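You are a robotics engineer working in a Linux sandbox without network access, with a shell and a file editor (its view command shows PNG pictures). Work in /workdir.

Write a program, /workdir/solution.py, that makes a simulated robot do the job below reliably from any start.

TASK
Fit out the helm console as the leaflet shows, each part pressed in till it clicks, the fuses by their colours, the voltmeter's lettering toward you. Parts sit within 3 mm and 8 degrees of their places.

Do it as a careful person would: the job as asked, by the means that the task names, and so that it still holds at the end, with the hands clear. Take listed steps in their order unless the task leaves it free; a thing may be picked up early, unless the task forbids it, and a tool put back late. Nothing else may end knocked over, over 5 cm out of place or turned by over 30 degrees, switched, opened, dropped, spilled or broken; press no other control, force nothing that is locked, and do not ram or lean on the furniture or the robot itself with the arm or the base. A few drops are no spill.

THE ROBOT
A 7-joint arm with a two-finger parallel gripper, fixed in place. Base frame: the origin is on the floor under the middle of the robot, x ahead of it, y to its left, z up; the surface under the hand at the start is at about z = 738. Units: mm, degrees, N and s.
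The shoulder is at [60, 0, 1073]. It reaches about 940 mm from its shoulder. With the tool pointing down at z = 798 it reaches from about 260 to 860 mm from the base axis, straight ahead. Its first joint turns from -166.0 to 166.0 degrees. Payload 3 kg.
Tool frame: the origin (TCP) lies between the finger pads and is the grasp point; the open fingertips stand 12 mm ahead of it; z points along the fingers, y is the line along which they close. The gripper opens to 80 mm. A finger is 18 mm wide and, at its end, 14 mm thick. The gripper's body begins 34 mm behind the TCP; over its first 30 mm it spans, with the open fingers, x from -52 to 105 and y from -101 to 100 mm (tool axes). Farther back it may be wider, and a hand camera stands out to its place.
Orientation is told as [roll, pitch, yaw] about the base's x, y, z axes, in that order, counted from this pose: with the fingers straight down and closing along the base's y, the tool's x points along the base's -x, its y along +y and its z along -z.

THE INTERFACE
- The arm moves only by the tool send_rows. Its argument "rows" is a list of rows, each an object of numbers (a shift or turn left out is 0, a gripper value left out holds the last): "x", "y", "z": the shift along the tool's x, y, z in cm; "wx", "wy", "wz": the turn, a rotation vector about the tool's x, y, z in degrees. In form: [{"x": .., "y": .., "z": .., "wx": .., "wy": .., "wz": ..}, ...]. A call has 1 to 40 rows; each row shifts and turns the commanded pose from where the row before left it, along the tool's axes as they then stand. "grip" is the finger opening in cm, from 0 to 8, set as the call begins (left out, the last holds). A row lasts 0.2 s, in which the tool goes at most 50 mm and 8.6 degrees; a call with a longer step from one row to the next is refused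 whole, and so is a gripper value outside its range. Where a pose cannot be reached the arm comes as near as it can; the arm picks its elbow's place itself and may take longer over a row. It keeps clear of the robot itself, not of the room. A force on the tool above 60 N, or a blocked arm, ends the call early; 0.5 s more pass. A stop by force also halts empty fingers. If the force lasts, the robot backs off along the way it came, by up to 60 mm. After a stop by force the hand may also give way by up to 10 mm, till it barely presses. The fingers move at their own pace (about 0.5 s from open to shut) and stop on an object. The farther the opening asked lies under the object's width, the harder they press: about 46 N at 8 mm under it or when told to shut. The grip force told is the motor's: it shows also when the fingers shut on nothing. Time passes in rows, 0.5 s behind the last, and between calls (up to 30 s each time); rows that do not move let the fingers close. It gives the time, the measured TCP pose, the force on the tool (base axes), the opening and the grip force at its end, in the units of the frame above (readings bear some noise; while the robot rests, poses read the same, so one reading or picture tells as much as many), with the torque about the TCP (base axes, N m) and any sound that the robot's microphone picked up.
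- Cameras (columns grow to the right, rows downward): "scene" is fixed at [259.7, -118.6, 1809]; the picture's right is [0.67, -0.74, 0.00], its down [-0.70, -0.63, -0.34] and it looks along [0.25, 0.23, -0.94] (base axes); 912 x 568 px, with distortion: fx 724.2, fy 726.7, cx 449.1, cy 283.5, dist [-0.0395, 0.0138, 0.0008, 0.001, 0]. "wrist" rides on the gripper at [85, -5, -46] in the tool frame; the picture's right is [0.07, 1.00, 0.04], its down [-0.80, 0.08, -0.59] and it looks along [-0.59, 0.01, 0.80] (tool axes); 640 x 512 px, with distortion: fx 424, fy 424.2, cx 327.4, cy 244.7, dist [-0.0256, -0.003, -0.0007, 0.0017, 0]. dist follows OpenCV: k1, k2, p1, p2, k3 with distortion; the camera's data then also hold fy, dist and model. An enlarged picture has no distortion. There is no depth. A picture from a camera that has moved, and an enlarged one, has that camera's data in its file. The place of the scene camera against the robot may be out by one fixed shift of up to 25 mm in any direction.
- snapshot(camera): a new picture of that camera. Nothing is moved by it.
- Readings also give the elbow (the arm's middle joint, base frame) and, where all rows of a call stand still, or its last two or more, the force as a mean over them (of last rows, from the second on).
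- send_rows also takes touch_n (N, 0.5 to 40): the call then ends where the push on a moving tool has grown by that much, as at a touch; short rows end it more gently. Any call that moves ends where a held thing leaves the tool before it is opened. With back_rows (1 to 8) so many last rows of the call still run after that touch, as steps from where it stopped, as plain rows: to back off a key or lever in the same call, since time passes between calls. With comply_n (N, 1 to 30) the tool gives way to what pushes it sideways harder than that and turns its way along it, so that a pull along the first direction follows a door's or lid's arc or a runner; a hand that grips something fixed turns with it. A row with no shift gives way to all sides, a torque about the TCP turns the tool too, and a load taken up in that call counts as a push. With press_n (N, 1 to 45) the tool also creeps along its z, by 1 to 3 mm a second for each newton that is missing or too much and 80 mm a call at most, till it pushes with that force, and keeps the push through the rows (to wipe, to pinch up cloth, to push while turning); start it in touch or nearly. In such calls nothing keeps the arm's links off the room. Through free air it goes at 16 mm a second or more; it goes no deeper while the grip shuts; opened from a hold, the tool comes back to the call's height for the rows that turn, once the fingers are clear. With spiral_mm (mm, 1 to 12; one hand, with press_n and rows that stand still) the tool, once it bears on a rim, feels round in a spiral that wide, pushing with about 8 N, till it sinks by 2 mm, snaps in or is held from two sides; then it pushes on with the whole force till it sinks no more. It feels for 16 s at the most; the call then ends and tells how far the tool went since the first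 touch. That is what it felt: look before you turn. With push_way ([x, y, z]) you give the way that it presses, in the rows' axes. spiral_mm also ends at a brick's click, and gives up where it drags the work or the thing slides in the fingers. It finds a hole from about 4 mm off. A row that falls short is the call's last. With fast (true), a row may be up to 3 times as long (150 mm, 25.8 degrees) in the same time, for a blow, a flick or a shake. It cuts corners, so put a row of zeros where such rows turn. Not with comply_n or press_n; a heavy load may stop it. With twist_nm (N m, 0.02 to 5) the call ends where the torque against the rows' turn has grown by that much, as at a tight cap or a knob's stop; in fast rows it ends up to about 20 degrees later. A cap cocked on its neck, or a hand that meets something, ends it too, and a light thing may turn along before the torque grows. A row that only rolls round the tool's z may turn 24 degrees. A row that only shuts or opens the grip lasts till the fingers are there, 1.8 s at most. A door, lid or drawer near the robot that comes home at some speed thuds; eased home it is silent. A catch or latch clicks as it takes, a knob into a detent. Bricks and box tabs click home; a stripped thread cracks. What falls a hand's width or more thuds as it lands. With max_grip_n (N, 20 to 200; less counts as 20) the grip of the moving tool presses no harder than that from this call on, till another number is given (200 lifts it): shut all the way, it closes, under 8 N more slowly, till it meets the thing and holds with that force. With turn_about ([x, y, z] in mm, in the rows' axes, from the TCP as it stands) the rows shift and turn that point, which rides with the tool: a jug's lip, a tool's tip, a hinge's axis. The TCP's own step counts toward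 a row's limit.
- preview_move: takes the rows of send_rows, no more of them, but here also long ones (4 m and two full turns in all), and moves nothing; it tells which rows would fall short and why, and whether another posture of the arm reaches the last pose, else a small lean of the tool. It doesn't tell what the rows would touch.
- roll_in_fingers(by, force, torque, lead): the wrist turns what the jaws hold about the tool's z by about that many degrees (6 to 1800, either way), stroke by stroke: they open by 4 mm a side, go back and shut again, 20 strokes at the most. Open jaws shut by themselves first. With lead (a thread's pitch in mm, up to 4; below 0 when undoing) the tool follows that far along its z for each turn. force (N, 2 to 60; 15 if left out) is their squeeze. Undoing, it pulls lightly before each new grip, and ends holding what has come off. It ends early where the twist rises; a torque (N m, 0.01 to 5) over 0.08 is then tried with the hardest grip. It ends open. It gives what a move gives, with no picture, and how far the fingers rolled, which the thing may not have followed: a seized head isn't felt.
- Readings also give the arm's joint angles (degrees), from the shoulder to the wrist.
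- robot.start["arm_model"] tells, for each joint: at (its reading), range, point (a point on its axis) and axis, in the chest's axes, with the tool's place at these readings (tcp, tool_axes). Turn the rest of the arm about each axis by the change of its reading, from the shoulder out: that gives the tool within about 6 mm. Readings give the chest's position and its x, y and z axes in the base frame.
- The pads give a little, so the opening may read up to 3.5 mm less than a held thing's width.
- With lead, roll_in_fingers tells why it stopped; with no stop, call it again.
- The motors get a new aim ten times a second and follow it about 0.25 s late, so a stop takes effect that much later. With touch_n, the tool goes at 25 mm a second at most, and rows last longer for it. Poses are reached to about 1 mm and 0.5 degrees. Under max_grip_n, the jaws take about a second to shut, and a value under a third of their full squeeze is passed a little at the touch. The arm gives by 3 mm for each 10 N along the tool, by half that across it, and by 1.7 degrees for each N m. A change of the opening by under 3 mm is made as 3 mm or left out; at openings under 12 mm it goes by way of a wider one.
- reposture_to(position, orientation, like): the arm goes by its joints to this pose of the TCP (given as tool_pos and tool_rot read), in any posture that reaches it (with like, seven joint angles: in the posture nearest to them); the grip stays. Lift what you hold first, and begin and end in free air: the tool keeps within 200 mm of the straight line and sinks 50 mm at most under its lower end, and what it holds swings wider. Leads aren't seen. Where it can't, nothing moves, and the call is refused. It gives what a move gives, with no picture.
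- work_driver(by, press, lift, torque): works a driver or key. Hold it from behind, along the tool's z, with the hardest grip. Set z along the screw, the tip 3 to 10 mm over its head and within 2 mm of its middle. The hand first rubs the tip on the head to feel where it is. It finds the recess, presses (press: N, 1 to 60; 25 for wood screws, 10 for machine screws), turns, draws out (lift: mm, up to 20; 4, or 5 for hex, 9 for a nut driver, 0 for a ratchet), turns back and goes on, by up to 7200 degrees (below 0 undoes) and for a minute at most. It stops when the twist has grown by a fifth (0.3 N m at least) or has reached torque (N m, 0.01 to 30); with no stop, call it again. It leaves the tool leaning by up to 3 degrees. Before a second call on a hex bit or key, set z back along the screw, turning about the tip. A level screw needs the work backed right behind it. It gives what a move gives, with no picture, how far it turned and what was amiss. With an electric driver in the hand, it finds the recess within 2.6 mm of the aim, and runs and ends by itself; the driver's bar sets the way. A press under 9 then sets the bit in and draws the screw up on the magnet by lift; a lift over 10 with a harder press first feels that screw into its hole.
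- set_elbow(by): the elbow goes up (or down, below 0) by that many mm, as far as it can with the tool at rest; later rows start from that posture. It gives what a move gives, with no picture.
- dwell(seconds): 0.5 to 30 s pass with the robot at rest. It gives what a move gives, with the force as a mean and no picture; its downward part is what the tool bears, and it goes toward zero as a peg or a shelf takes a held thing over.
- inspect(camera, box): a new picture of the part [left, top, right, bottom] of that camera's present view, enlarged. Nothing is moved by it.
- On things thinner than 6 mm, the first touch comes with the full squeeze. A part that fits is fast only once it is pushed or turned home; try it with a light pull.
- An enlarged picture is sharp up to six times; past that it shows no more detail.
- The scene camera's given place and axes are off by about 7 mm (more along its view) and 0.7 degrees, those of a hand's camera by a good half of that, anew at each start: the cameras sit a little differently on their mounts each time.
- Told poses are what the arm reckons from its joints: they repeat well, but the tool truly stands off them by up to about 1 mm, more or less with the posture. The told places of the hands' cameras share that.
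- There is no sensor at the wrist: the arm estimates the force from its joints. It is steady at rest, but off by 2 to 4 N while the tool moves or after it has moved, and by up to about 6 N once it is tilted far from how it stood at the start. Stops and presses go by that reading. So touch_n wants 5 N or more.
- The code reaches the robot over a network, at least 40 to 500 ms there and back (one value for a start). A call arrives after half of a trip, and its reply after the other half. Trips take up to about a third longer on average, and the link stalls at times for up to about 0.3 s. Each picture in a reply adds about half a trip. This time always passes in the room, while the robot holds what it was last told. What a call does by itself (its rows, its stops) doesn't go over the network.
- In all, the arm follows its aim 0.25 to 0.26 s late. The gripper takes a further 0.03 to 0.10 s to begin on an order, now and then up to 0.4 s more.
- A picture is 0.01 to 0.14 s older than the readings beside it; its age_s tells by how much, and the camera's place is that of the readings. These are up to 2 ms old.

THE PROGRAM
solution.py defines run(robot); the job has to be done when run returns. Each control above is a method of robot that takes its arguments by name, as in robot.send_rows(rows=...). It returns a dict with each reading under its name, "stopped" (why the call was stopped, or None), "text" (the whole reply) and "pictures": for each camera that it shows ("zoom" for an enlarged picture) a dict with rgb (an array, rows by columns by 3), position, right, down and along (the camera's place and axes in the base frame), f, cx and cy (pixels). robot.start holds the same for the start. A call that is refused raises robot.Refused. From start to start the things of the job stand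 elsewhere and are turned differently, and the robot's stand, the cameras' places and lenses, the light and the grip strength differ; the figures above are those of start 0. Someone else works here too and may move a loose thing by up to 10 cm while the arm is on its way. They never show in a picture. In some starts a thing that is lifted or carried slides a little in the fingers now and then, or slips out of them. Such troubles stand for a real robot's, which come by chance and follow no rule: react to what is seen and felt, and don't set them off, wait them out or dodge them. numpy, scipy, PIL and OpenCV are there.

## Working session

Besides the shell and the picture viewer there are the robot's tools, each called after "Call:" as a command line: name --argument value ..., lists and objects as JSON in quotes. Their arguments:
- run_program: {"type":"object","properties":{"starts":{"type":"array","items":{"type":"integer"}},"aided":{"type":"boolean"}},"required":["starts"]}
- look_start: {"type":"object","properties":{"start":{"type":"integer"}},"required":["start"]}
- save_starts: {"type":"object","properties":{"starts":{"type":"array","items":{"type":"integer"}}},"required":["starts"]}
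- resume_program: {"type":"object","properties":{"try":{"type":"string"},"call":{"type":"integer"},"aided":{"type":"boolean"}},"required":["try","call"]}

Start 0 reads:
time_s: 0.0
tool_pos: [363.5, 425.7, 1044.7]
tool_rot: [0.0, 0.0, 0.0]
force: [0.0, 0.0, 0.0]
torque: [0.0, 0.0, 0.0]
finger_gap: 80.2
finger_force: 0.0
joint angles: [54.0, -2.6, 0.5, 125.7, 0.0, 56.8, 54.5]
elbow: [98.8, 55.9, 1392.0]
chest position: [0.0, -0.0, 1073.0]
chest axes: [[1.0, 0.0, 0.0], [0.0, 1.0, 0.0], [0.0, 0.0, 1.0]]
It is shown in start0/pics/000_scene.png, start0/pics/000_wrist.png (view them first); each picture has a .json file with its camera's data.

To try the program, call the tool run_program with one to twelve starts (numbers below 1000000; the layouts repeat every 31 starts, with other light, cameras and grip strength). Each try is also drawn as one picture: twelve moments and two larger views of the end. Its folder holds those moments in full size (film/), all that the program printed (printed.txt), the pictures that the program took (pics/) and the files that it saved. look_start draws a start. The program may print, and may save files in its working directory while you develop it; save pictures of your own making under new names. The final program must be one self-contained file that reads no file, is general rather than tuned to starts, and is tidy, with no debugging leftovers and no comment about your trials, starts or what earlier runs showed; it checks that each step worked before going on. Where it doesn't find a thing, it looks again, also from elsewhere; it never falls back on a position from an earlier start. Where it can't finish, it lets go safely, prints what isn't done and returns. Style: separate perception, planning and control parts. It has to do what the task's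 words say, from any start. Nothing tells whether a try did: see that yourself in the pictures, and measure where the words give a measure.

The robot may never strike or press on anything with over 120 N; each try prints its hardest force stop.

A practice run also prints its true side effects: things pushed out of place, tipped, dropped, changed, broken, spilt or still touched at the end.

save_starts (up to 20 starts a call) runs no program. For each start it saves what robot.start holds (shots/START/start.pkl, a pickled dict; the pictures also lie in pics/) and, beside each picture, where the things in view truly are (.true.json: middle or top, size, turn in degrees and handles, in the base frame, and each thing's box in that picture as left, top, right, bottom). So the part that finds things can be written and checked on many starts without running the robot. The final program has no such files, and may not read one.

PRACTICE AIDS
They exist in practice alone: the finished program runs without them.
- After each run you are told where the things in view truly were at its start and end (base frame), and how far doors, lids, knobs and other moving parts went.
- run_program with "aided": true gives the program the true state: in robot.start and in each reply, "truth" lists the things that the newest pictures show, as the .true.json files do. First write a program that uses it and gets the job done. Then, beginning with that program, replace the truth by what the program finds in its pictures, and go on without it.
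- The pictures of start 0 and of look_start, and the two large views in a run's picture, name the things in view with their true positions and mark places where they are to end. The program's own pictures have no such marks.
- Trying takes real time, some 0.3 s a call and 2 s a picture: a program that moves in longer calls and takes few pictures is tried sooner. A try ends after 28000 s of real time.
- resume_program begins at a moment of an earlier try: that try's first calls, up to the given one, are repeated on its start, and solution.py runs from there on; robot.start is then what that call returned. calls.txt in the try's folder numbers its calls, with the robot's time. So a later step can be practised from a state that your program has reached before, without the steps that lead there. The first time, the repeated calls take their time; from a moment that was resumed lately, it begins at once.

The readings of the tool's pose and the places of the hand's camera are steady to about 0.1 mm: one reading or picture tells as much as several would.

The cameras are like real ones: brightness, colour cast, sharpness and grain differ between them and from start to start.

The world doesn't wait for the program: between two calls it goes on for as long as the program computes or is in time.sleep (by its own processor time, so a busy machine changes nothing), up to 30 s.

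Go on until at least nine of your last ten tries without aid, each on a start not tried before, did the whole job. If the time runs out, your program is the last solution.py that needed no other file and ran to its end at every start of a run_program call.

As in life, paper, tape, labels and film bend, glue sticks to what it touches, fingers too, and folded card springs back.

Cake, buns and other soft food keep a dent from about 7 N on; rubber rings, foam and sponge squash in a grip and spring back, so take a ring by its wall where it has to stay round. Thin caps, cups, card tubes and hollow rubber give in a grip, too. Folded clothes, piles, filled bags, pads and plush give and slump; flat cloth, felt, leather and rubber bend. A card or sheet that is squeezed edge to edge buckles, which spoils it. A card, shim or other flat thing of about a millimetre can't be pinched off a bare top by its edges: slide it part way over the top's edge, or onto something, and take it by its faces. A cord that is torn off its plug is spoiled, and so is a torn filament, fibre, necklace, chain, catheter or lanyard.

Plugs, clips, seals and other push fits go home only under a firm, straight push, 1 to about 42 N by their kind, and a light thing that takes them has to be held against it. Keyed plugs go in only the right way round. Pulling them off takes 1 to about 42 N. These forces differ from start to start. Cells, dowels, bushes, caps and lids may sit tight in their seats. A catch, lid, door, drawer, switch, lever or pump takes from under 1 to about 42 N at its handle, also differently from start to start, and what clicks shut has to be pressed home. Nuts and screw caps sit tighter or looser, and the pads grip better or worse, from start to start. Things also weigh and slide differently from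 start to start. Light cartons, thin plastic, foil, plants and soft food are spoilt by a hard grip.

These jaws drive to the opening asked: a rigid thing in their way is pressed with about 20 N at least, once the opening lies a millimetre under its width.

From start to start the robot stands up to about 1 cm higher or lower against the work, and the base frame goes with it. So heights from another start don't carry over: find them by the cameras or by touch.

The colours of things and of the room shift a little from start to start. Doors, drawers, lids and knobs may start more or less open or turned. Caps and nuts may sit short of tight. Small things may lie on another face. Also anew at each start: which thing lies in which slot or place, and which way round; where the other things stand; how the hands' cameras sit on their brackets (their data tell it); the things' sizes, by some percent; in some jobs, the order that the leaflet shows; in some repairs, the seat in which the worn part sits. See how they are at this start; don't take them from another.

View /workdir/start0/pics/000_scene.png

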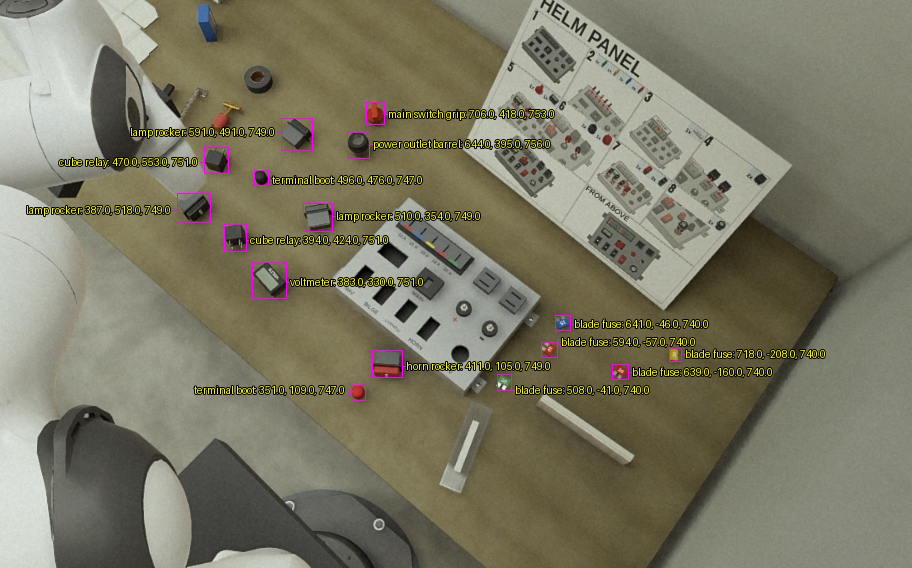

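View /workdir/start0/pics/000_wrist.png

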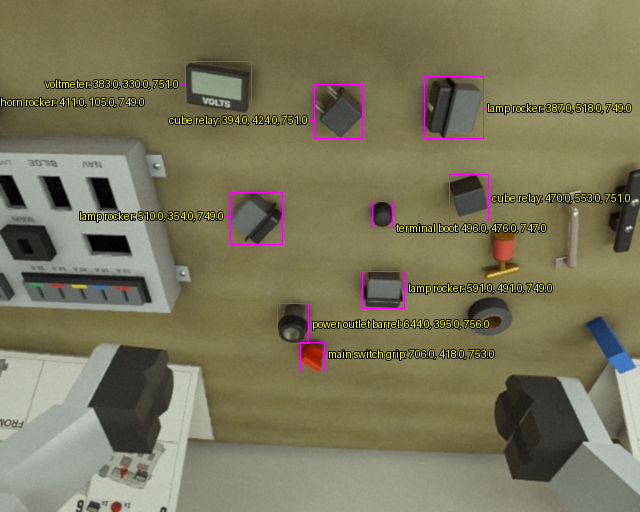

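```bash
cd /workdir; ls -laR . | head -50; cat start0/pics/*.json; nproc; free -g; python3 -c "import cv2, scipy, numpy; print(cv2.__version__, scipy.__version__, numpy.__version__)"; python3 --version
```

```text
.:
total 16
drwxr-xr-x  4 agent agent 4096 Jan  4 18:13 .
drwxr-xr-x 22 root  root  4096 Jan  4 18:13 ..
drwxr-xr-x  2 agent agent 4096 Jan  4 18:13 pics
drwxr-xr-x  3 agent agent 4096 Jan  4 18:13 start0

./pics:
total 8
drwxr-xr-x 2 agent agent 4096 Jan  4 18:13 .
drwxr-xr-x 4 agent agent 4096 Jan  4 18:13 ..

./start0:
total 12
drwxr-xr-x 3 agent agent 4096 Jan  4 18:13 .
drwxr-xr-x 4 agent agent 4096 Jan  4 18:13 ..
drwxr-xr-x 2 agent agent 4096 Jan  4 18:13 pics

./start0/pics:
total 1232
drwxr-xr-x 2 agent agent   4096 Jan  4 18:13 .
drwxr-xr-x 3 agent agent   4096 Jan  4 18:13 ..
-rw-r--r-- 1 agent agent    273 Jan  1  1970 000_scene.json
-rw-r--r-- 1 agent agent 801274 Jan  1  1970 000_scene.png
-rw-r--r-- 1 agent agent    275 Jan  1  1970 000_wrist.json
-rw-r--r-- 1 agent agent 440502 Jan  1  1970 000_wrist.png
{"position": [259.7, -118.6, 1809.0], "right": [0.6731, -0.7395, 0.0], "down": [-0.6965, -0.634, -0.3362], "along": [0.2486, 0.2263, -0.9418], "f": 724.2, "cx": 449.1, "cy": 283.5, "fy": 726.7, "dist": [-0.0395, 0.0138, 0.0008, 0.001, 0], "model": "radial", "age_s": 0.116}{"position": [277.5, 421.1, 1091.6], "right": [-0.0665, 0.9971, -0.0379], "down": [0.8011, 0.076, 0.5937], "along": [0.5948, 0.0092, -0.8038], "f": 424.0, "cx": 327.4, "cy": 244.7, "fy": 424.2, "dist": [-0.0256, -0.003, -0.0007, 0.0017, 0], "model": "radial", "age_s": 0.023}2
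               total        used        free      shared  buff/cache   available
Mem:               3           0           3           0           0           3
Swap:              0           0           0
4.12.0 1.16.1 2.3.5
Python 3.13.15
```

Call:
save_starts --starts '[0,1,2,3,4,5,6,7,8,9,10,11,12,13,14,15,16,17,18,19]'

```text
shots/0: start.pkl, pics/000_scene.true.json, pics/000_wrist.true.json
shots/1: start.pkl, pics/000_scene.true.json, pics/000_wrist.true.json
shots/2: start.pkl, pics/000_scene.true.json, pics/000_wrist.true.json
shots/3: start.pkl, pics/000_scene.true.json, pics/000_wrist.true.json
shots/4: start.pkl, pics/000_scene.true.json, pics/000_wrist.true.json
shots/5: start.pkl, pics/000_scene.true.json, pics/000_wrist.true.json
shots/6: start.pkl, pics/000_scene.true.json, pics/000_wrist.true.json
shots/7: start.pkl, pics/000_scene.true.json, pics/000_wrist.true.json
shots/8: start.pkl, pics/000_scene.true.json, pics/000_wrist.true.json
shots/9: start.pkl, pics/000_scene.true.json, pics/000_wrist.true.json
shots/10: start.pkl, pics/000_scene.true.json, pics/000_wrist.true.json
shots/11: start.pkl, pics/000_scene.true.json, pics/000_wrist.true.json
shots/12: start.pkl, pics/000_scene.true.json, pics/000_wrist.true.json
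shots/13: start.pkl, pics/000_scene.true.json, pics/000_wrist.true.json
shots/14: start.pkl, pics/000_scene.true.json, pics/000_wrist.true.json
shots/15: start.pkl, pics/000_scene.true.json, pics/000_wrist.true.json
shots/16: start.pkl, pics/000_scene.true.json, pics/000_wrist.true.json
shots/17: start.pkl, pics/000_scene.true.json, pics/000_wrist.true.json
shots/18: start.pkl, pics/000_scene.true.json, pics/000_wrist.true.json
shots/19: start.pkl, pics/000_scene.true.json, pics/000_wrist.true.json
```

```bash
cd /workdir; ls -R shots | head -30; cat shots/0/pics/*scene.true.json
```

```text
shots:
0
1
10
11
12
13
14
15
16
17
18
19
2
3
4
5
6
7
8
9

shots/0:
pics
start.pkl

shots/0/pics:
000_scene.json
000_scene.png
000_scene.true.json
{"time_s": 0.0, "things": [{"name": "lamp rocker", "centre": [387.0, 518.0, 749.0], "size": [24.0, 43.0, 37.0], "yaw": 90.0, "tilt": 84, "foot_top_z": [735.0, 763.0], "box": [177, 193, 210, 222]}, {"name": "lamp rocker", "centre": [510.0, 354.0, 749.0], "size": [24.0, 43.0, 37.0], "yaw": -127.0, "tilt": 84, "foot_top_z": [735.0, 763.0], "box": [303, 203, 332, 231]}, {"name": "lamp rocker", "centre": [591.0, 491.0, 749.0], "size": [24.0, 43.0, 37.0], "yaw": -177.0, "tilt": 84, "foot_top_z": [735.0, 763.0], "box": [281, 118, 312, 150]}, {"name": "horn rocker", "centre": [411.0, 105.0, 749.0], "size": [24.0, 43.0, 37.0], "yaw": 39.0, "tilt": 84, "foot_top_z": [735.0, 763.0], "box": [372, 350, 402, 377]}, {"name": "voltmeter", "centre": [383.0, 330.0, 751.0], "size": [47.0, 29.0, 27.0], "yaw": 85.0, "tilt": 0, "foot_top_z": [738.0, 765.0], "box": [252, 262, 286, 298]}, {"name": "power outlet barrel", "centre": [644.0, 395.0, 756.0], "size": [35.0, 35.0, 38.0], "yaw": 62.0, "tilt": 0, "foot_top_z": [738.0, 775.0], "box": [347, 132, 369, 158]},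 {"name": "main switch grip", "centre": [706.0, 418.0, 753.0], "size": [30.0, 30.0, 30.0], "yaw": 139.0, "tilt": 0, "foot_top_z": [738.0, 768.0], "box": [366, 102, 384, 124]}, {"name": "cube relay", "centre": [394.0, 424.0, 751.0], "size": [26.0, 26.0, 34.0], "yaw": -128.0, "tilt": 90, "foot_top_z": [738.0, 764.0], "box": [224, 224, 246, 251]}, {"name": "cube relay", "centre": [470.0, 553.0, 751.0], "size": [26.0, 26.0, 34.0], "yaw": 25.0, "tilt": 90, "foot_top_z": [738.0, 764.0], "box": [204, 147, 228, 173]}, {"name": "terminal boot", "centre": [351.0, 109.0, 747.0], "size": [20.0, 20.0, 19.0], "yaw": 36.0, "tilt": 0, "foot_top_z": [738.0, 756.0], "box": [351, 385, 365, 400]}, {"name": "terminal boot", "centre": [496.0, 476.0, 747.0], "size": [20.0, 20.0, 19.0], "yaw": 157.0, "tilt": 0, "foot_top_z": [738.0, 756.0], "box": [254, 170, 268, 185]}, {"name": "blade fuse", "centre": [639.0, -160.0, 740.0], "size": [5.0, 18.0, 18.0], "yaw": 179.0, "tilt": 87, "foot_top_z": [737.0, 743.0], "box": [612, 364, 628, 379]}, {"name": "blade fuse", "centre": [641.0, -46.0, 740.0], "size": [5.0, 18.0, 18.0], "yaw": 64.0, "tilt": 87, "foot_top_z": [737.0, 743.0], "box": [555, 315, 570, 330]}, {"name": "blade fuse", "centre": [718.0, -208.0, 740.0], "size": [5.0, 18.0, 18.0], "yaw": -55.0, "tilt": 87, "foot_top_z": [737.0, 743.0], "box": [669, 348, 681, 361]}, {"name": "blade fuse", "centre": [594.0, -57.0, 740.0], "size": [5.0, 18.0, 18.0], "yaw": 96.0, "tilt": 87, "foot_top_z": [737.0, 743.0], "box": [541, 342, 557, 357]}, {"name": "blade fuse", "centre": [508.0, -41.0, 740.0], "size": [5.0, 18.0, 18.0], "yaw": -167.0, "tilt": 87, "foot_top_z": [737.0, 743.0], "box": [497, 374, 511, 390]}]}
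```

Call:
save_starts --starts '[20,21,22,23,24,25,26,27,28,29,30]'

```text
shots/20: start.pkl, pics/000_scene.true.json, pics/000_wrist.true.json
shots/21: start.pkl, pics/000_scene.true.json, pics/000_wrist.true.json
shots/22: start.pkl, pics/000_scene.true.json, pics/000_wrist.true.json
shots/23: start.pkl, pics/000_scene.true.json, pics/000_wrist.true.json
shots/24: start.pkl, pics/000_scene.true.json, pics/000_wrist.true.json
shots/25: start.pkl, pics/000_scene.true.json, pics/000_wrist.true.json
shots/26: start.pkl, pics/000_scene.true.json, pics/000_wrist.true.json
shots/27: start.pkl, pics/000_scene.true.json, pics/000_wrist.true.json
shots/28: start.pkl, pics/000_scene.true.json, pics/000_wrist.true.json
shots/29: start.pkl, pics/000_scene.true.json, pics/000_wrist.true.json
shots/30: start.pkl, pics/000_scene.true.json, pics/000_wrist.true.json
```

```bash
cd /workdir; python3 -c "
import pickle, numpy as np
s=pickle.load(open('shots/0/start.pkl','rb'))
for k,v in s.items():
    if k=='pictures':
        for c,p in v.items(): print(c,{a:(b if a!='rgb' else b.shape) for a,b in p.items()})
    else: print(k,v)
for i in range(31):
    s=pickle.load(open(f'shots/{i}/start.pkl','rb'))
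    print(i,s['tool_pos'],s['tool_rot'],s['pictures']['scene']['position'],s['pictures']['scene']['along'],s['pictures']['scene']['f'],s['pictures']['wrist']['f'])
"
python3 -c "
from PIL import Image
for k in range(2):
    W=Image.new('RGB',(912*2,568*3))
    for i in range(6):
        W.paste(Image.open(f'/workdir/shots/{1+i+6*k}/pics/000_scene.png'),((i%2)*912,(i//2)*568))
    W.save(f'/tmp/m{k}.png')
"
```

```text
stopped None
text time_s: 0.0
tool_pos: [363.5, 425.7, 1044.7]
tool_rot: [0.0, 0.0, 0.0]
force: [0.0, 0.0, 0.0]
torque: [0.0, 0.0, 0.0]
finger_gap: 80.2
finger_force: 0.0
joint angles: [54.0, -2.6, 0.5, 125.7, 0.0, 56.8, 54.5]
elbow: [98.8, 55.9, 1392.0]
chest position: [0.0, -0.0, 1073.0]
chest axes: [[1.0, 0.0, 0.0], [0.0, 1.0, 0.0], [0.0, 0.0, 1.0]]
time_s 0.0
tool_pos [363.5, 425.7, 1044.7]
tool_rot [0.0, 0.0, 0.0]
force [0.0, 0.0, 0.0]
torque [0.0, 0.0, 0.0]
finger_gap 80.2
finger_force 0.0
joint angles [54.0, -2.6, 0.5, 125.7, 0.0, 56.8, 54.5]
elbow [98.8, 55.9, 1392.0]
chest position [0.0, -0.0, 1073.0]
chest axes [[1.0, 0.0, 0.0], [0.0, 1.0, 0.0], [0.0, 0.0, 1.0]]
scene {'position': array([ 259.7, -118.6, 1809. ]), 'right': array([ 0.6731, -0.7395,  0.    ]), 'down': array([-0.6965, -0.634 , -0.3362]), 'along': array([ 0.2486,  0.2263, -0.9418]), 'f': 724.2, 'cx': 449.1, 'cy': 283.5, 'fy': 726.7, 'dist': array([-0.0395,  0.0138,  0.0008,  0.001 ,  0.    ]), 'model': 'radial', 'age_s': 0.116, 'rgb': (568, 912, 3)}
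wrist {'position': array([ 277.5,  421.1, 1091.6]), 'right': array([-0.0665,  0.9971, -0.0379]), 'down': array([0.8011, 0.076 , 0.5937]), 'along': array([ 0.5948,  0.0092, -0.8038]), 'f': 424.0, 'cx': 327.4, 'cy': 244.7, 'fy': 424.2, 'dist': array([-0.0256, -0.003 , -0.0007,  0.0017,  0.    ]), 'model': 'radial', 'age_s': 0.023, 'rgb': (512, 640, 3)}
arm_model {'at': [54.03, -2.58, 0.48, 125.73, 0.05, 56.82, 54.51], 'range': [[-164.0, 164.0], [-99.0, 99.0], [-164.0, 164.0], [6.0, 174.0], [-164.0, 164.0], [-33.0, 179.0], [-209.0, 119.0]], 'point': [[60.0, 0.0, 0.0], [60.0, 0.0, 0.0], [51.6, -11.5, 315.7], [99.5, 55.6, 319.4], [312.4, 354.1, 178.5], [312.4, 354.1, 178.5], [363.5, 425.8, 71.6]], 'axis': [[0.0, 0.0, 1.0], [-0.8094, 0.5873, 0.0], [-0.0265, -0.0365, 0.999], [-0.8142, 0.5806, -0.0004], [0.4862, 0.6816, -0.5468], [-0.814, 0.5809, 0.0003], [0.0001, 0.0007, -1.0]], 'slides': [False, False, False, False, False, False, False], 'tcp': [363.5, 425.8, -28.4], 'tool_axes': [[-1.0, 0.0004, -0.0001], [0.0004, 1.0, 0.0007], [0.0001, 0.0007, -1.0]]}
0 [363.5, 425.7, 1044.7] [0.0, 0.0, 0.0] [ 259.7 -118.6 1809. ] [ 0.2486  0.2263 -0.9418] 724.2 424.0
1 [463.1, 7.0, 1084.4] [0.0, 0.0, 0.0] [ 318.8   15.9 1839.7] [ 0.2254 -0.0498 -0.973 ] 679.6 392.4
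2 [532.5, 68.5, 1013.9] [-0.3, 0.1, 0.3] [  84.8  382.3 1837.2] [ 0.283   0.0578 -0.9574] 614.8 435.1
3 [421.2, 254.3, 1002.6] [0.0, 0.0, 0.0] [ 215.7 -222.4 1827.9] [ 0.319   0.2595 -0.9116] 606.9 363.3
4 [436.9, 50.6, 1056.4] [0.0, 0.0, 0.0] [ 423.7   25.6 1822.8] [ 0.2768  0.0637 -0.9588] 759.1 365.5
5 [351.7, 316.5, 1072.3] [-0.1, 0.0, 0.0] [ 409.6 -106.7 1812.1] [ 0.2887  0.1547 -0.9448] 739.0 385.9
6 [160.0, 341.0, 1005.4] [0.1, 0.1, 0.0] [ 287.    72.5 1782.7] [ 0.1985  0.2388 -0.9506] 684.2 431.0
7 [400.9, 218.5, 1047.2] [0.0, 0.0, 0.0] [-512.8  434.7 1444.6] [ 0.7865  0.0476 -0.6157] 742.9 441.2
8 [402.9, 388.8, 1031.2] [0.0, 0.0, 0.0] [ 138.4  322.7 2138.4] [ 0.284   0.0599 -0.957 ] 724.2 408.3
9 [358.5, -297.8, 1046.6] [0.1, -0.1, 0.1] [ 3.3960e+02 -1.0000e-01  1.8141e+03] [ 0.1388 -0.0436 -0.9894] 648.9 343.4
10 [507.3, 170.5, 1025.1] [-0.1, 0.0, 0.1] [  36.2  254.3 1790.7] [ 0.2742  0.1821 -0.9443] 683.4 358.7
11 [438.6, 207.2, 1071.3] [0.0, 0.0, 0.0] [ 136.7  101.  2146. ] [ 0.2296  0.1575 -0.9605] 753.7 340.3
12 [435.3, 276.1, 1067.9] [0.0, 0.0, 0.0] [ 186.   200.3 1855.8] [ 0.1234  0.1554 -0.9801] 631.3 420.5
13 [113.9, 478.3, 1075.1] [0.0, 0.0, -0.1] [ 250.6  115.5 1808.2] [ 0.1559  0.163  -0.9742] 633.2 373.9
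14 [31.4, 450.8, 1059.1] [0.0, 0.0, 0.0] [ 197.7  157.  1791.7] [ 0.1325  0.265  -0.9551] 644.8 413.1
15 [404.8, 267.4, 1061.0] [0.0, 0.0, 0.0] [ -38.2   75.8 2109.4] [ 0.1423  0.2931 -0.9454] 717.1 343.6
16 [-58.3, 406.0, 1043.1] [0.0, 0.0, 0.0] [  37.1  396.9 1817. ] [ 0.2387  0.0953 -0.9664] 752.0 406.8
17 [533.2, 33.9, 1030.0] [0.0, 0.0, 0.0] [ 297.3   -9.8 1879.5] [ 0.201   0.0404 -0.9788] 715.0 452.7
18 [477.6, 84.3, 1115.0] [0.0, 0.0, 0.0] [ 538.2   32.2 1790.4] [-0.091   0.3359 -0.9375] 683.1 362.8
19 [396.3, 108.6, 1074.0] [0.1, -0.1, -0.1] [ -42.4  365.3 1839.9] [ 0.3056  0.0089 -0.9521] 635.8 416.7
20 [357.1, 364.7, 1066.7] [-0.1, 0.2, 0.0] [-408.8  422.8 1461.9] [ 0.7617 -0.0319 -0.6471] 753.7 415.8
21 [440.5, 163.1, 1010.3] [0.0, 0.0, -0.1] [-582.4  571.4 1721.5] [ 0.7185 -0.1763 -0.6728] 731.5 361.7
22 [386.2, -80.8, 1081.6] [0.0, 0.0, 0.0] [ 370.9  350.7 1798.7] [ 0.1193 -0.2241 -0.9672] 555.8 364.8
23 [356.8, 262.7, 1093.4] [0.0, 0.0, 0.1] [ 500.8  -67.6 1777.1] [-0.0256  0.3755 -0.9265] 612.2 399.9
24 [379.6, -228.2, 1107.7] [0.1, 0.0, -0.1] [ 302.2 -222.  1869.3] [ 0.2906  0.1656 -0.9424] 597.5 410.0
25 [510.2, -68.1, 1032.5] [-0.1, 0.0, 0.0] [ 182.3  122.1 2181.6] [ 0.2638 -0.1246 -0.9565] 746.2 439.9
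26 [435.5, -104.9, 1023.7] [0.0, 0.0, -0.2] [ 322.8  221.2 1844.9] [ 0.1838 -0.006  -0.9829] 634.1 381.7
27 [457.0, -162.6, 1017.6] [0.0, 0.1, 0.0] [ 368.3 -186.7 1832.8] [ 0.0968 -0.12   -0.988 ] 665.6 422.2
28 [423.3, 222.6, 1021.4] [0.1, 0.0, 0.0] [ 276.5  -16.7 2111.6] [ 0.0246  0.3619 -0.9319] 768.8 343.0
29 [404.1, 10.5, 1083.1] [0.0, 0.0, -0.1] [ 478.9  150.2 1831.1] [ 0.0856  0.1861 -0.9788] 719.4 368.3
30 [336.7, -261.8, 1082.1] [0.0, 0.0, 0.0] [ 324.4 -127.4 1813.8] [ 0.2611  0.1511 -0.9534] 736.3 379.2
```

View /tmp/m0.png

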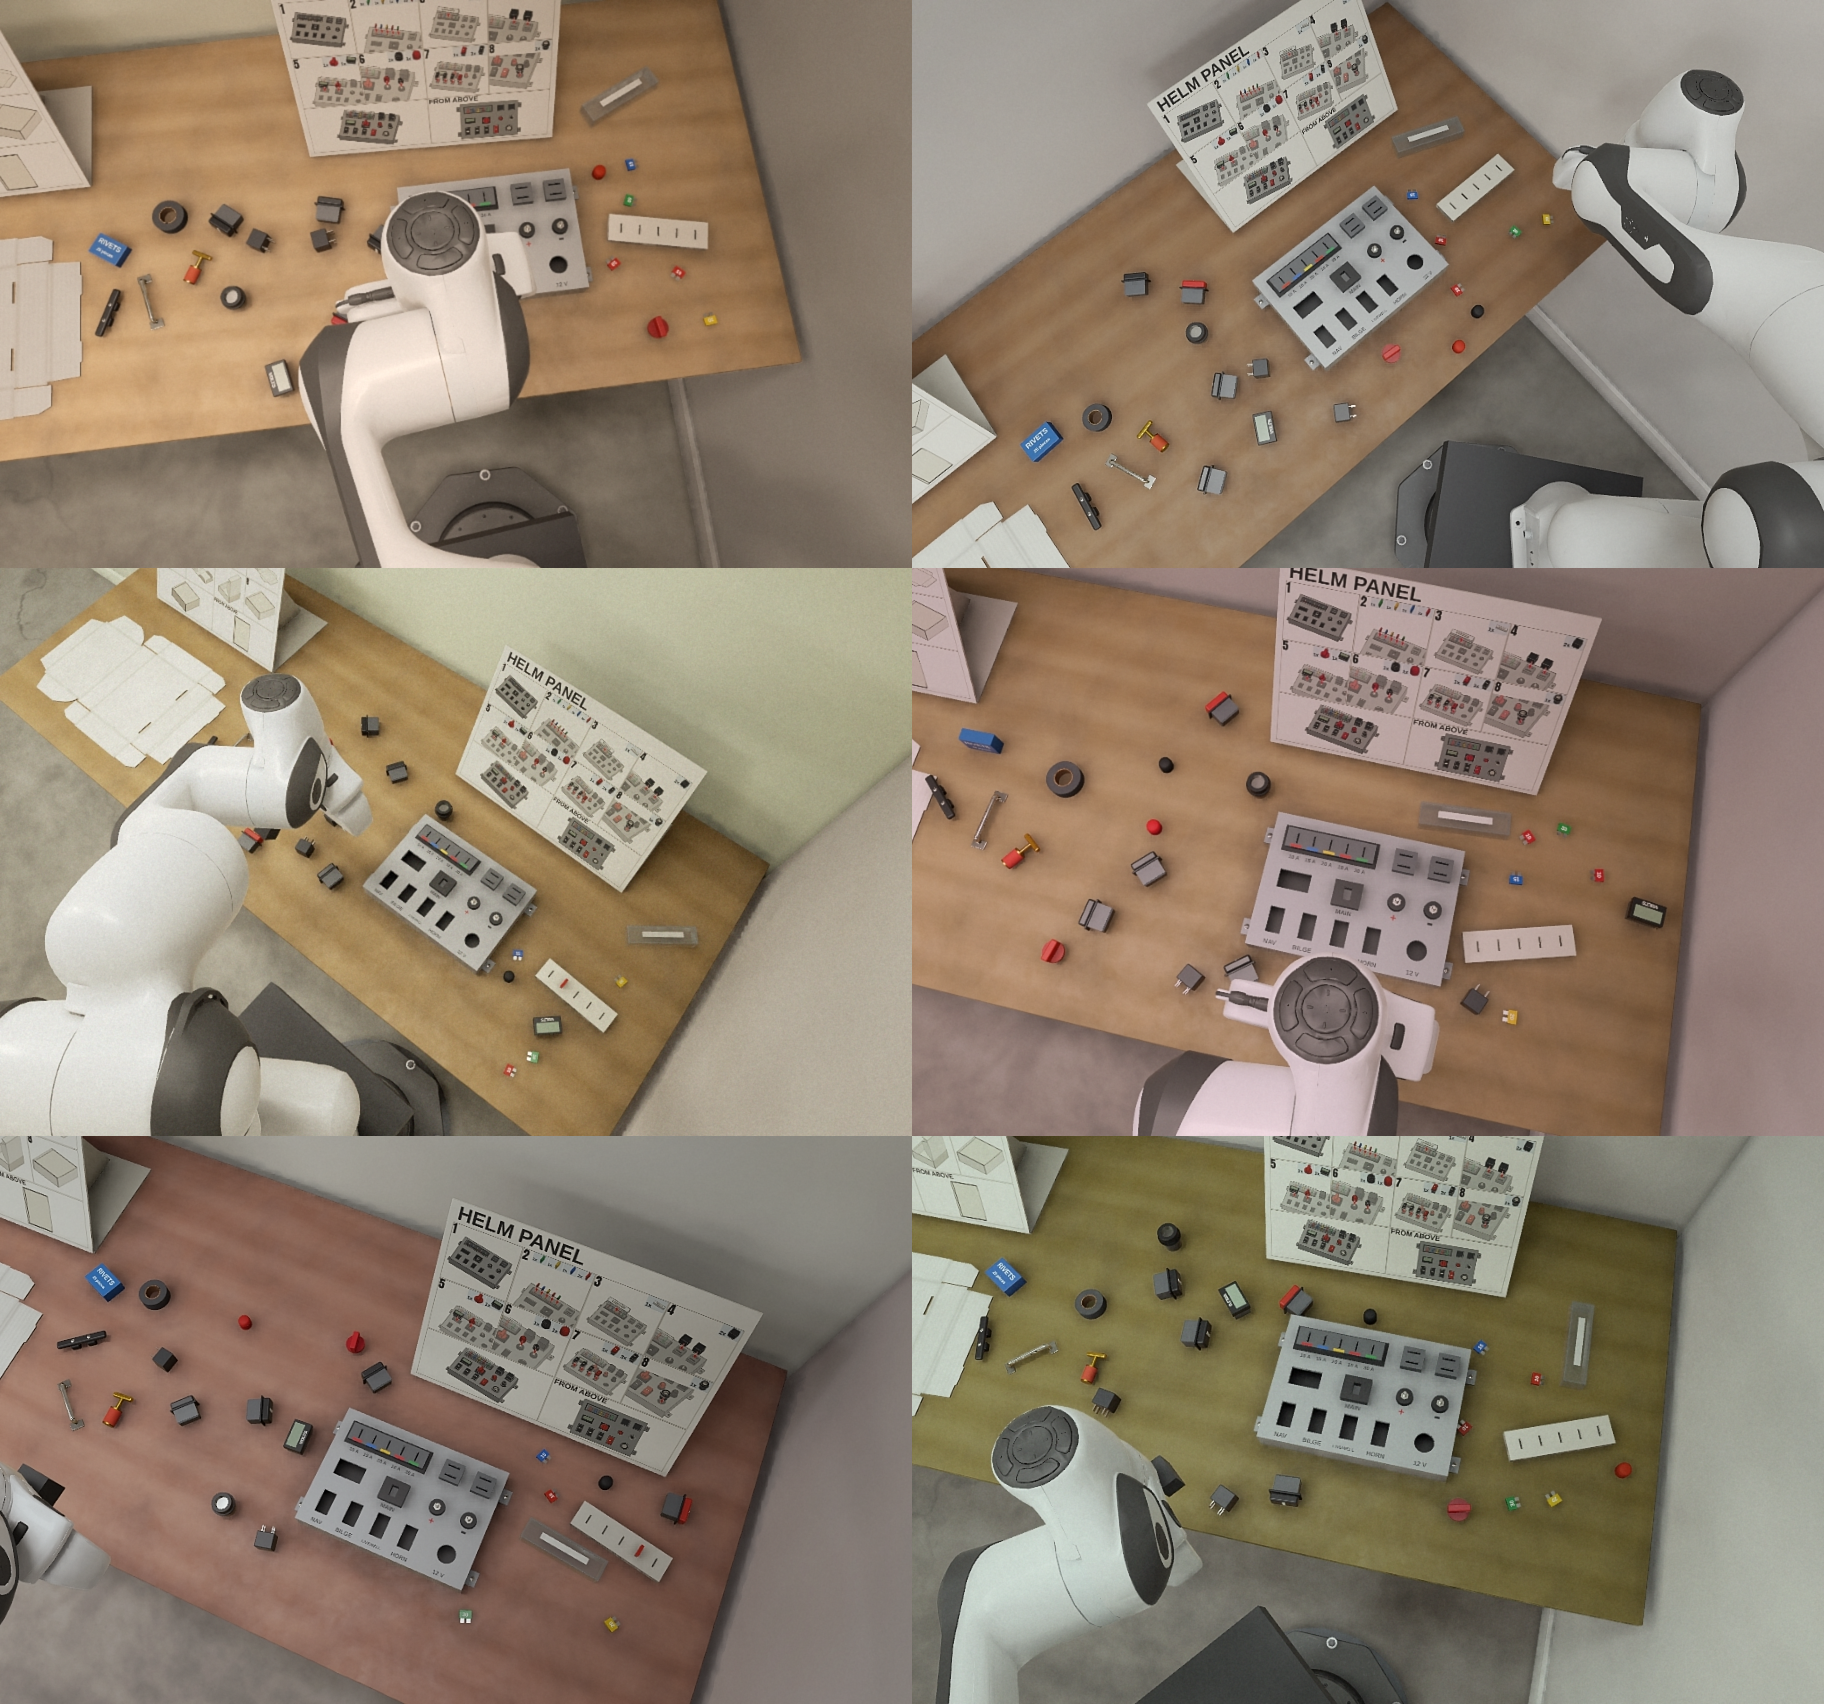

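```bash
cd /workdir; python3 -c "
import json, collections, numpy as np
D=collections.defaultdict(list)
for i in range(31):
    seen={}
    for c in ('scene','wrist'):
        for t in json.load(open(f'shots/{i}/pics/000_{c}.true.json'))['things']:
            seen[(t['name'],tuple(t.get('centre',t.get('top',[0]))))]=t
    for (n,_),t in seen.items(): D[n].append((i,t))
for n,L in D.items():
    print(n,len(L),collections.Counter([t.get('tilt') for _,t in L]))
    print('   ',collections.Counter([tuple(t['size']) for _,t in L]))
    c=np.array([t['centre'] for _,t in L]); print('   ',c.min(0),c.max(0), 'r',np.hypot(c[:,0]-60,c[:,1]).min(),np.hypot(c[:,0]-60,c[:,1]).max(), set(k for _,t in L for k in t))
"
cat > solution.py <<'E'
def run(robot):
    r=robot.inspect(camera='scene',box=[455,0,800,315])
    print(r['text']); print({k:v for k,v in r['pictures']['zoom'].items() if k!='rgb'}, r['pictures']['zoom']['rgb'].shape)
    for b in ([490,0,660,130],[620,70,800,200],[460,60,630,200],[580,130,750,300],[320,190,550,400]):
        r=robot.inspect(camera='scene',box=b)
        print(r['time_s'],r['pictures']['zoom']['rgb'].shape,r['pictures']['zoom']['f'])
    print(robot.start.get('truth'))
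    print([a for a in dir(robot) if not a.startswith('_')])
E
```

```text
lamp rocker 92 Counter({84: 92})
    Counter({(25.0, 46.0, 39.0): 20, (24.0, 45.0, 38.0): 15, (26.0, 48.0, 41.0): 12, (24.0, 43.0, 37.0): 6, (23.0, 43.0, 36.0): 6, (26.0, 47.0, 40.0): 6, (24.0, 44.0, 38.0): 6, (25.0, 45.0, 38.0): 6, (26.0, 49.0, 41.0): 6, (27.0, 50.0, 42.0): 3, (27.0, 49.0, 42.0): 3, (24.0, 44.0, 37.0): 3})
    [-155. -349.  743.] [842. 828. 761.] r 374.080205303622 878.7860945645419 {'foot_top_z', 'box', 'name', 'tilt', 'yaw', 'size', 'centre'}
horn rocker 31 Counter({84: 31})
    Counter({(25.0, 46.0, 39.0): 7, (24.0, 45.0, 38.0): 5, (26.0, 48.0, 41.0): 4, (24.0, 43.0, 37.0): 2, (23.0, 43.0, 36.0): 2, (26.0, 47.0, 40.0): 2, (24.0, 44.0, 38.0): 2, (25.0, 45.0, 38.0): 2, (26.0, 49.0, 41.0): 2, (27.0, 50.0, 42.0): 1, (27.0, 49.0, 42.0): 1, (24.0, 44.0, 37.0): 1})
    [   9. -407.  743.] [877. 824. 761.] r 364.6107513499842 884.5394281771729 {'foot_top_z', 'box', 'name', 'tilt', 'yaw', 'size', 'centre'}
voltmeter 31 Counter({0: 31})
    Counter({(50.0, 31.0, 29.0): 7, (49.0, 30.0, 28.0): 5, (48.0, 30.0, 28.0): 5, (47.0, 29.0, 27.0): 4, (53.0, 33.0, 31.0): 3, (52.0, 32.0, 30.0): 2, (51.0, 32.0, 30.0): 2, (53.0, 33.0, 30.0): 1, (54.0, 33.0, 31.0): 1, (52.0, 33.0, 30.0): 1})
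    [-136. -352.  746.] [828. 780. 763.] r 348.82660448996717 828.2052885607529 {'foot_top_z', 'box', 'name', 'tilt', 'yaw', 'size', 'centre'}
power outlet barrel 31 Counter({0: 31})
    Counter({(36.0, 36.0, 39.0): 9, (37.0, 37.0, 40.0): 7, (39.0, 39.0, 42.0): 6, (35.0, 35.0, 38.0): 3, (35.0, 35.0, 37.0): 2, (38.0, 38.0, 41.0): 2, (40.0, 40.0, 43.0): 1, (39.0, 39.0, 43.0): 1})
    [-116. -382.  751.] [861. 811. 769.] r 394.361509277972 882.5106231655232 {'foot_top_z', 'box', 'name', 'tilt', 'yaw', 'size', 'centre'}
main switch grip 31 Counter({0: 31})
    Counter({(31.0, 31.0, 31.0): 10, (34.0, 34.0, 34.0): 7, (32.0, 32.0, 32.0): 7, (30.0, 30.0, 30.0): 4, (33.0, 33.0, 33.0): 3})
    [ 100. -372.  747.] [842. 833. 765.] r 396.0934233233367 870.9006832010181 {'foot_top_z', 'box', 'name', 'tilt', 'yaw', 'size', 'centre'}
cube relay 62 Counter({90: 62})
    Counter({(29.0, 29.0, 37.0): 10, (27.0, 27.0, 34.0): 10, (27.0, 27.0, 35.0): 8, (28.0, 28.0, 36.0): 8, (28.0, 28.0, 35.0): 8, (26.0, 26.0, 33.0): 6, (30.0, 30.0, 38.0): 6, (26.0, 26.0, 34.0): 2, (29.0, 29.0, 36.0): 2, (30.0, 30.0, 37.0): 2})
    [ -61. -423.  745.] [818. 763. 763.] r 344.14531814336806 822.3332657748925 {'foot_top_z', 'box', 'name', 'tilt', 'yaw', 'size', 'centre'}
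terminal boot 62 Counter({0: 62})
    Counter({(20.0, 20.0, 19.0): 22, (21.0, 21.0, 20.0): 20, (22.0, 22.0, 21.0): 18, (23.0, 23.0, 22.0): 2})
    [  37. -767.  741.] [874. 804. 759.] r 310.7442678473732 870.6158739650914 {'foot_top_z', 'box', 'name', 'tilt', 'yaw', 'size', 'centre'}
blade fuse 155 Counter({87: 147, 0: 8})
    Counter({(5.0, 19.0, 19.0): 55, (6.0, 20.0, 20.0): 40, (5.0, 18.0, 18.0): 25, (5.0, 19.0, 18.0): 25, (6.0, 21.0, 20.0): 5, (6.0, 20.0, 19.0): 5})
    [ 128. -704.  734.] [871. 610. 763.] r 322.62206992082855 866.1044971595518 {'foot_top_z', 'box', 'name', 'tilt', 'yaw', 'size', 'centre'}
fuse cover 1 Counter({0: 1})
    Counter({(135.0, 35.0, 28.0): 1})
    [618.  78. 759.] [618.  78. 759.] r 563.4252390512871 563.4252390512871 {'foot_top_z', 'box', 'name', 'tilt', 'yaw', 'size', 'centre'}
```

Call:
run_program --starts '[0]' --aided true

```text
start 0: the program crashed; ended at 1 s after 2 calls; force stops 0; side effects: none; picture: runs/003_start0/film.png
truly, at the start (base frame, mm): lamp rocker middle [387.0, 518.0, 749.0], turned 90.0 degrees; lamp rocker middle [510.0, 354.0, 749.0], turned -127.0 degrees; lamp rocker middle [591.0, 491.0, 749.0], turned -177.0 degrees; horn rocker middle [411.0, 105.0, 749.0], turned 39.0 degrees; voltmeter middle [383.0, 330.0, 751.0], turned 85.0 degrees; power outlet barrel middle [644.0, 395.0, 756.0], turned 62.0 degrees; main switch grip middle [706.0, 418.0, 753.0], turned 139.0 degrees; cube relay middle [394.0, 424.0, 751.0], turned -128.0 degrees; cube relay middle [470.0, 553.0, 751.0], turned 25.0 degrees; terminal boot middle [351.0, 109.0, 747.0], turned 36.0 degrees; terminal boot middle [496.0, 476.0, 747.0], turned 157.0 degrees; blade fuse middle [639.0, -160.0, 740.0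], turned 179.0 degrees; blade fuse middle [641.0, -46.0, 740.0], turned 64.0 degrees; blade fuse middle [718.0, -208.0, 740.0], turned -55.0 degrees; blade fuse middle [594.0, -57.0, 740.0], turned 96.0 degrees; blade fuse middle [508.0, -41.0, 740.0], turned -167.0 degrees
truly, at the end (base frame, mm): lamp rocker middle [387.0, 518.0, 749.0], turned 90.0 degrees; lamp rocker middle [510.0, 354.0, 749.0], turned -127.0 degrees; lamp rocker middle [591.0, 491.0, 749.0], turned -177.0 degrees; horn rocker middle [411.0, 105.0, 749.0], turned 39.0 degrees; voltmeter middle [383.0, 330.0, 751.0], turned 85.0 degrees; power outlet barrel middle [644.0, 395.0, 756.0], turned 62.0 degrees; main switch grip middle [706.0, 418.0, 753.0], turned 139.0 degrees; cube relay middle [394.0, 424.0, 751.0], turned -128.0 degrees; cube relay middle [470.0, 553.0, 751.0], turned 25.0 degrees; terminal boot middle [351.0, 109.0, 747.0], turned 36.0 degrees; terminal boot middle [496.0, 476.0, 747.0], turned 157.0 degrees; blade fuse middle [639.0, -160.0, 740.0], turned 179.0 degrees; blade fuse middle [641.0, -46.0, 740.0], turned 64.0 degrees; blade fuse middle [718.0, -208.0, 740.0], turned -55.0 degrees; blade fuse middle [594.0, -57.0, 740.0], turned 96.0 degrees; blade fuse middle [508.0, -41.0, 740.0], turned -167.0 degrees
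1.80 times; it has an f, cx and cy of its own
{'position': array([ 259.7, -118.6, 1809. ]), 'right': array([ 0.6731, -0.7395,  0.    ]), 'down': array([-0.6965, -0.634 , -0.3362]), 'along': array([ 0.2486,  0.2263, -0.9418]), 'f': 1301.7, 'cx': 131.3, 'cy': 515.0, 'age_s': 0.058} (572, 912, 3)
Traceback (most recent call last):
  File "solution.py", line 6, in run
    print(r['time_s'],r['pictures']['zoom']['rgb'].shape,r['pictures']['zoom']['f'])
          ~^^^^^^^^^^
KeyError: 'time_s'
```

```bash
cd /workdir; cat > solution.py <<'E'
def run(robot):
    for b in ([500,0,660,110],[620,75,790,200],[470,60,630,170],[560,140,730,260],[560,190,700,300],[320,190,550,400]):
        r=robot.inspect(camera='scene',box=b)
        print(r['text'],r['pictures']['zoom']['rgb'].shape,r['pictures']['zoom']['f'])
    print(r.keys())
    r=robot.snapshot(camera='wrist'); print(r.keys(), r['text'])
    r=robot.send_rows(rows=[{'z':-1}]); print(r.keys(), r['text'], r['pictures'].keys())
    r=robot.preview_move(rows=[{'z':-10},{'x':-100}]); print(r.keys(), r['text'])
E
```

```text
(no output)
```

Call:
run_program --starts '[0]'

```text
start 0: the program ran to its end; ended at 5 s after 9 calls; force stops 0; side effects: none; picture: runs/004_start0/film.png
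truly, at the start (base frame, mm): lamp rocker middle [387.0, 518.0, 749.0], turned 90.0 degrees; lamp rocker middle [510.0, 354.0, 749.0], turned -127.0 degrees; lamp rocker middle [591.0, 491.0, 749.0], turned -177.0 degrees; horn rocker middle [411.0, 105.0, 749.0], turned 39.0 degrees; voltmeter middle [383.0, 330.0, 751.0], turned 85.0 degrees; power outlet barrel middle [644.0, 395.0, 756.0], turned 62.0 degrees; main switch grip middle [706.0, 418.0, 753.0], turned 139.0 degrees; cube relay middle [394.0, 424.0, 751.0], turned -128.0 degrees; cube relay middle [470.0, 553.0, 751.0], turned 25.0 degrees; terminal boot middle [351.0, 109.0, 747.0], turned 36.0 degrees; terminal boot middle [496.0, 476.0, 747.0], turned 157.0 degrees; blade fuse middle [639.0, -160.0, 740.0], turned 179.0 degrees; blade fuse middle [641.0, -46.0, 740.0], turned 64.0 degrees; blade fuse middle [718.0, -208.0, 740.0], turned -55.0 degrees; blade fuse middle [594.0, -57.0, 740.0], turned 96.0 degrees; blade fuse middle [508.0, -41.0, 740.0], turned -167.0 degrees
truly, at the end (base frame, mm): lamp rocker middle [387.0, 518.0, 749.0], turned 90.0 degrees; lamp rocker middle [510.0, 354.0, 749.0], turned -127.0 degrees; lamp rocker middle [591.0, 491.0, 749.0], turned -177.0 degrees; horn rocker middle [411.0, 105.0, 749.0], turned 39.0 degrees; voltmeter middle [383.0, 330.0, 751.0], turned 85.0 degrees; power outlet barrel middle [644.0, 395.0, 756.0], turned 62.0 degrees; main switch grip middle [706.0, 418.0, 753.0], turned 139.0 degrees; cube relay middle [394.0, 424.0, 751.0], turned -128.0 degrees; cube relay middle [470.0, 553.0, 751.0], turned 25.0 degrees; terminal boot middle [351.0, 109.0, 747.0], turned 36.0 degrees; terminal boot middle [496.0, 476.0, 747.0], turned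 157.0 degrees; blade fuse middle [639.0, -160.0, 740.0], turned 179.0 degrees; blade fuse middle [641.0, -46.0, 740.0], turned 64.0 degrees; blade fuse middle [718.0, -208.0, 740.0], turned -55.0 degrees; blade fuse middle [594.0, -57.0, 740.0], turned 96.0 degrees; blade fuse middle [508.0, -41.0, 740.0], turned -167.0 degrees
5.12 times; it has an f, cx and cy of its own (572, 912, 3) 3706.1
4.51 times; it has an f, cx and cy of its own (572, 912, 3) 3265.8
5.16 times; it has an f, cx and cy of its own (572, 912, 3) 3734.1
4.74 times; it has an f, cx and cy of its own (572, 912, 3) 3431.2
5.19 times; it has an f, cx and cy of its own (572, 912, 3) 3759.7
2.72 times; it has an f, cx and cy of its own (572, 912, 3) 1972.8
dict_keys(['stopped', 'text', '2.72 times; it has an f, cx and cy of its own', 'pictures'])
dict_keys(['stopped', 'text', 'taken', 'pictures']) taken
dict_keys(['stopped', 'text', 'time_s', 'tool_pos', 'tool_rot', 'force', 'torque', 'finger_gap', 'finger_force', 'joint angles', 'elbow', "joints allow a turn about the tool's z of", 'chest position', 'chest axes', 'pictures']) time_s: 4.6
tool_pos: [363.4, 425.6, 1054.8]
tool_rot: [0.0, 0.0, 0.0]
force: [1.0, -0.8, -0.3]
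torque: [0.26, 0.18, -0.13]
finger_gap: 80.2
finger_force: 0.1
joint angles: [53.9, -3.2, 0.6, 124.9, 0.1, 58.3, 54.5]
elbow: [97.3, 52.9, 1393.1]
joints allow a turn about the tool's z of: [60.0, -260.0]
chest position: [0.0, -0.0, 1073.0]
chest axes: [[1.0, 0.0, 0.0], [0.0, 1.0, 0.0], [0.0, 0.0, 1.0]] dict_keys([])
dict_keys(['stopped', 'text', 'would fall short', 'pictures']) would fall short: row 2 (row 2: the arm is stretched; short by 689.0 mm and 0.0 degrees; no clear posture reaches the last pose from here)
```

```bash
cd /workdir; ls -R runs/004_start0; cat runs/004_start0/calls.txt; python3 -c "
from PIL import Image
import glob
fs=sorted(glob.glob('runs/004_start0/pics/*zoom*.png'))
W=Image.new('RGB',(912*2,572*3))
for i,f in enumerate(fs): W.paste(Image.open(f),((i%2)*912,(i//2)*572))
W.save('/tmp/m.png')
"
```

```text
runs/004_start0:
calls.txt
film
film.png
pics
printed.txt
solution.py

runs/004_start0/film:
00_0s.png
01_0s.png
02_0s.png
03_0s.png
04_0s.png
05_0s.png
06_5s.png
07_5s.png
08_5s.png
09_5s.png
10_5s.png
11_5s.png

runs/004_start0/pics:
000_scene.json
000_scene.png
000_wrist.json
000_wrist.png
001_zoom.json
001_zoom.png
002_zoom.json
002_zoom.png
003_zoom.json
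003_zoom.png
004_zoom.json
004_zoom.png
005_zoom.json
005_zoom.png
006_zoom.json
006_zoom.png
007_wrist.json
007_wrist.png
1 0.2 s inspect
2 0.7 s inspect
3 1.3 s inspect
4 1.8 s inspect
5 2.3 s inspect
6 2.8 s inspect
7 3.4 s snapshot
8 4.6 s send_rows
9 4.9 s preview_move
```

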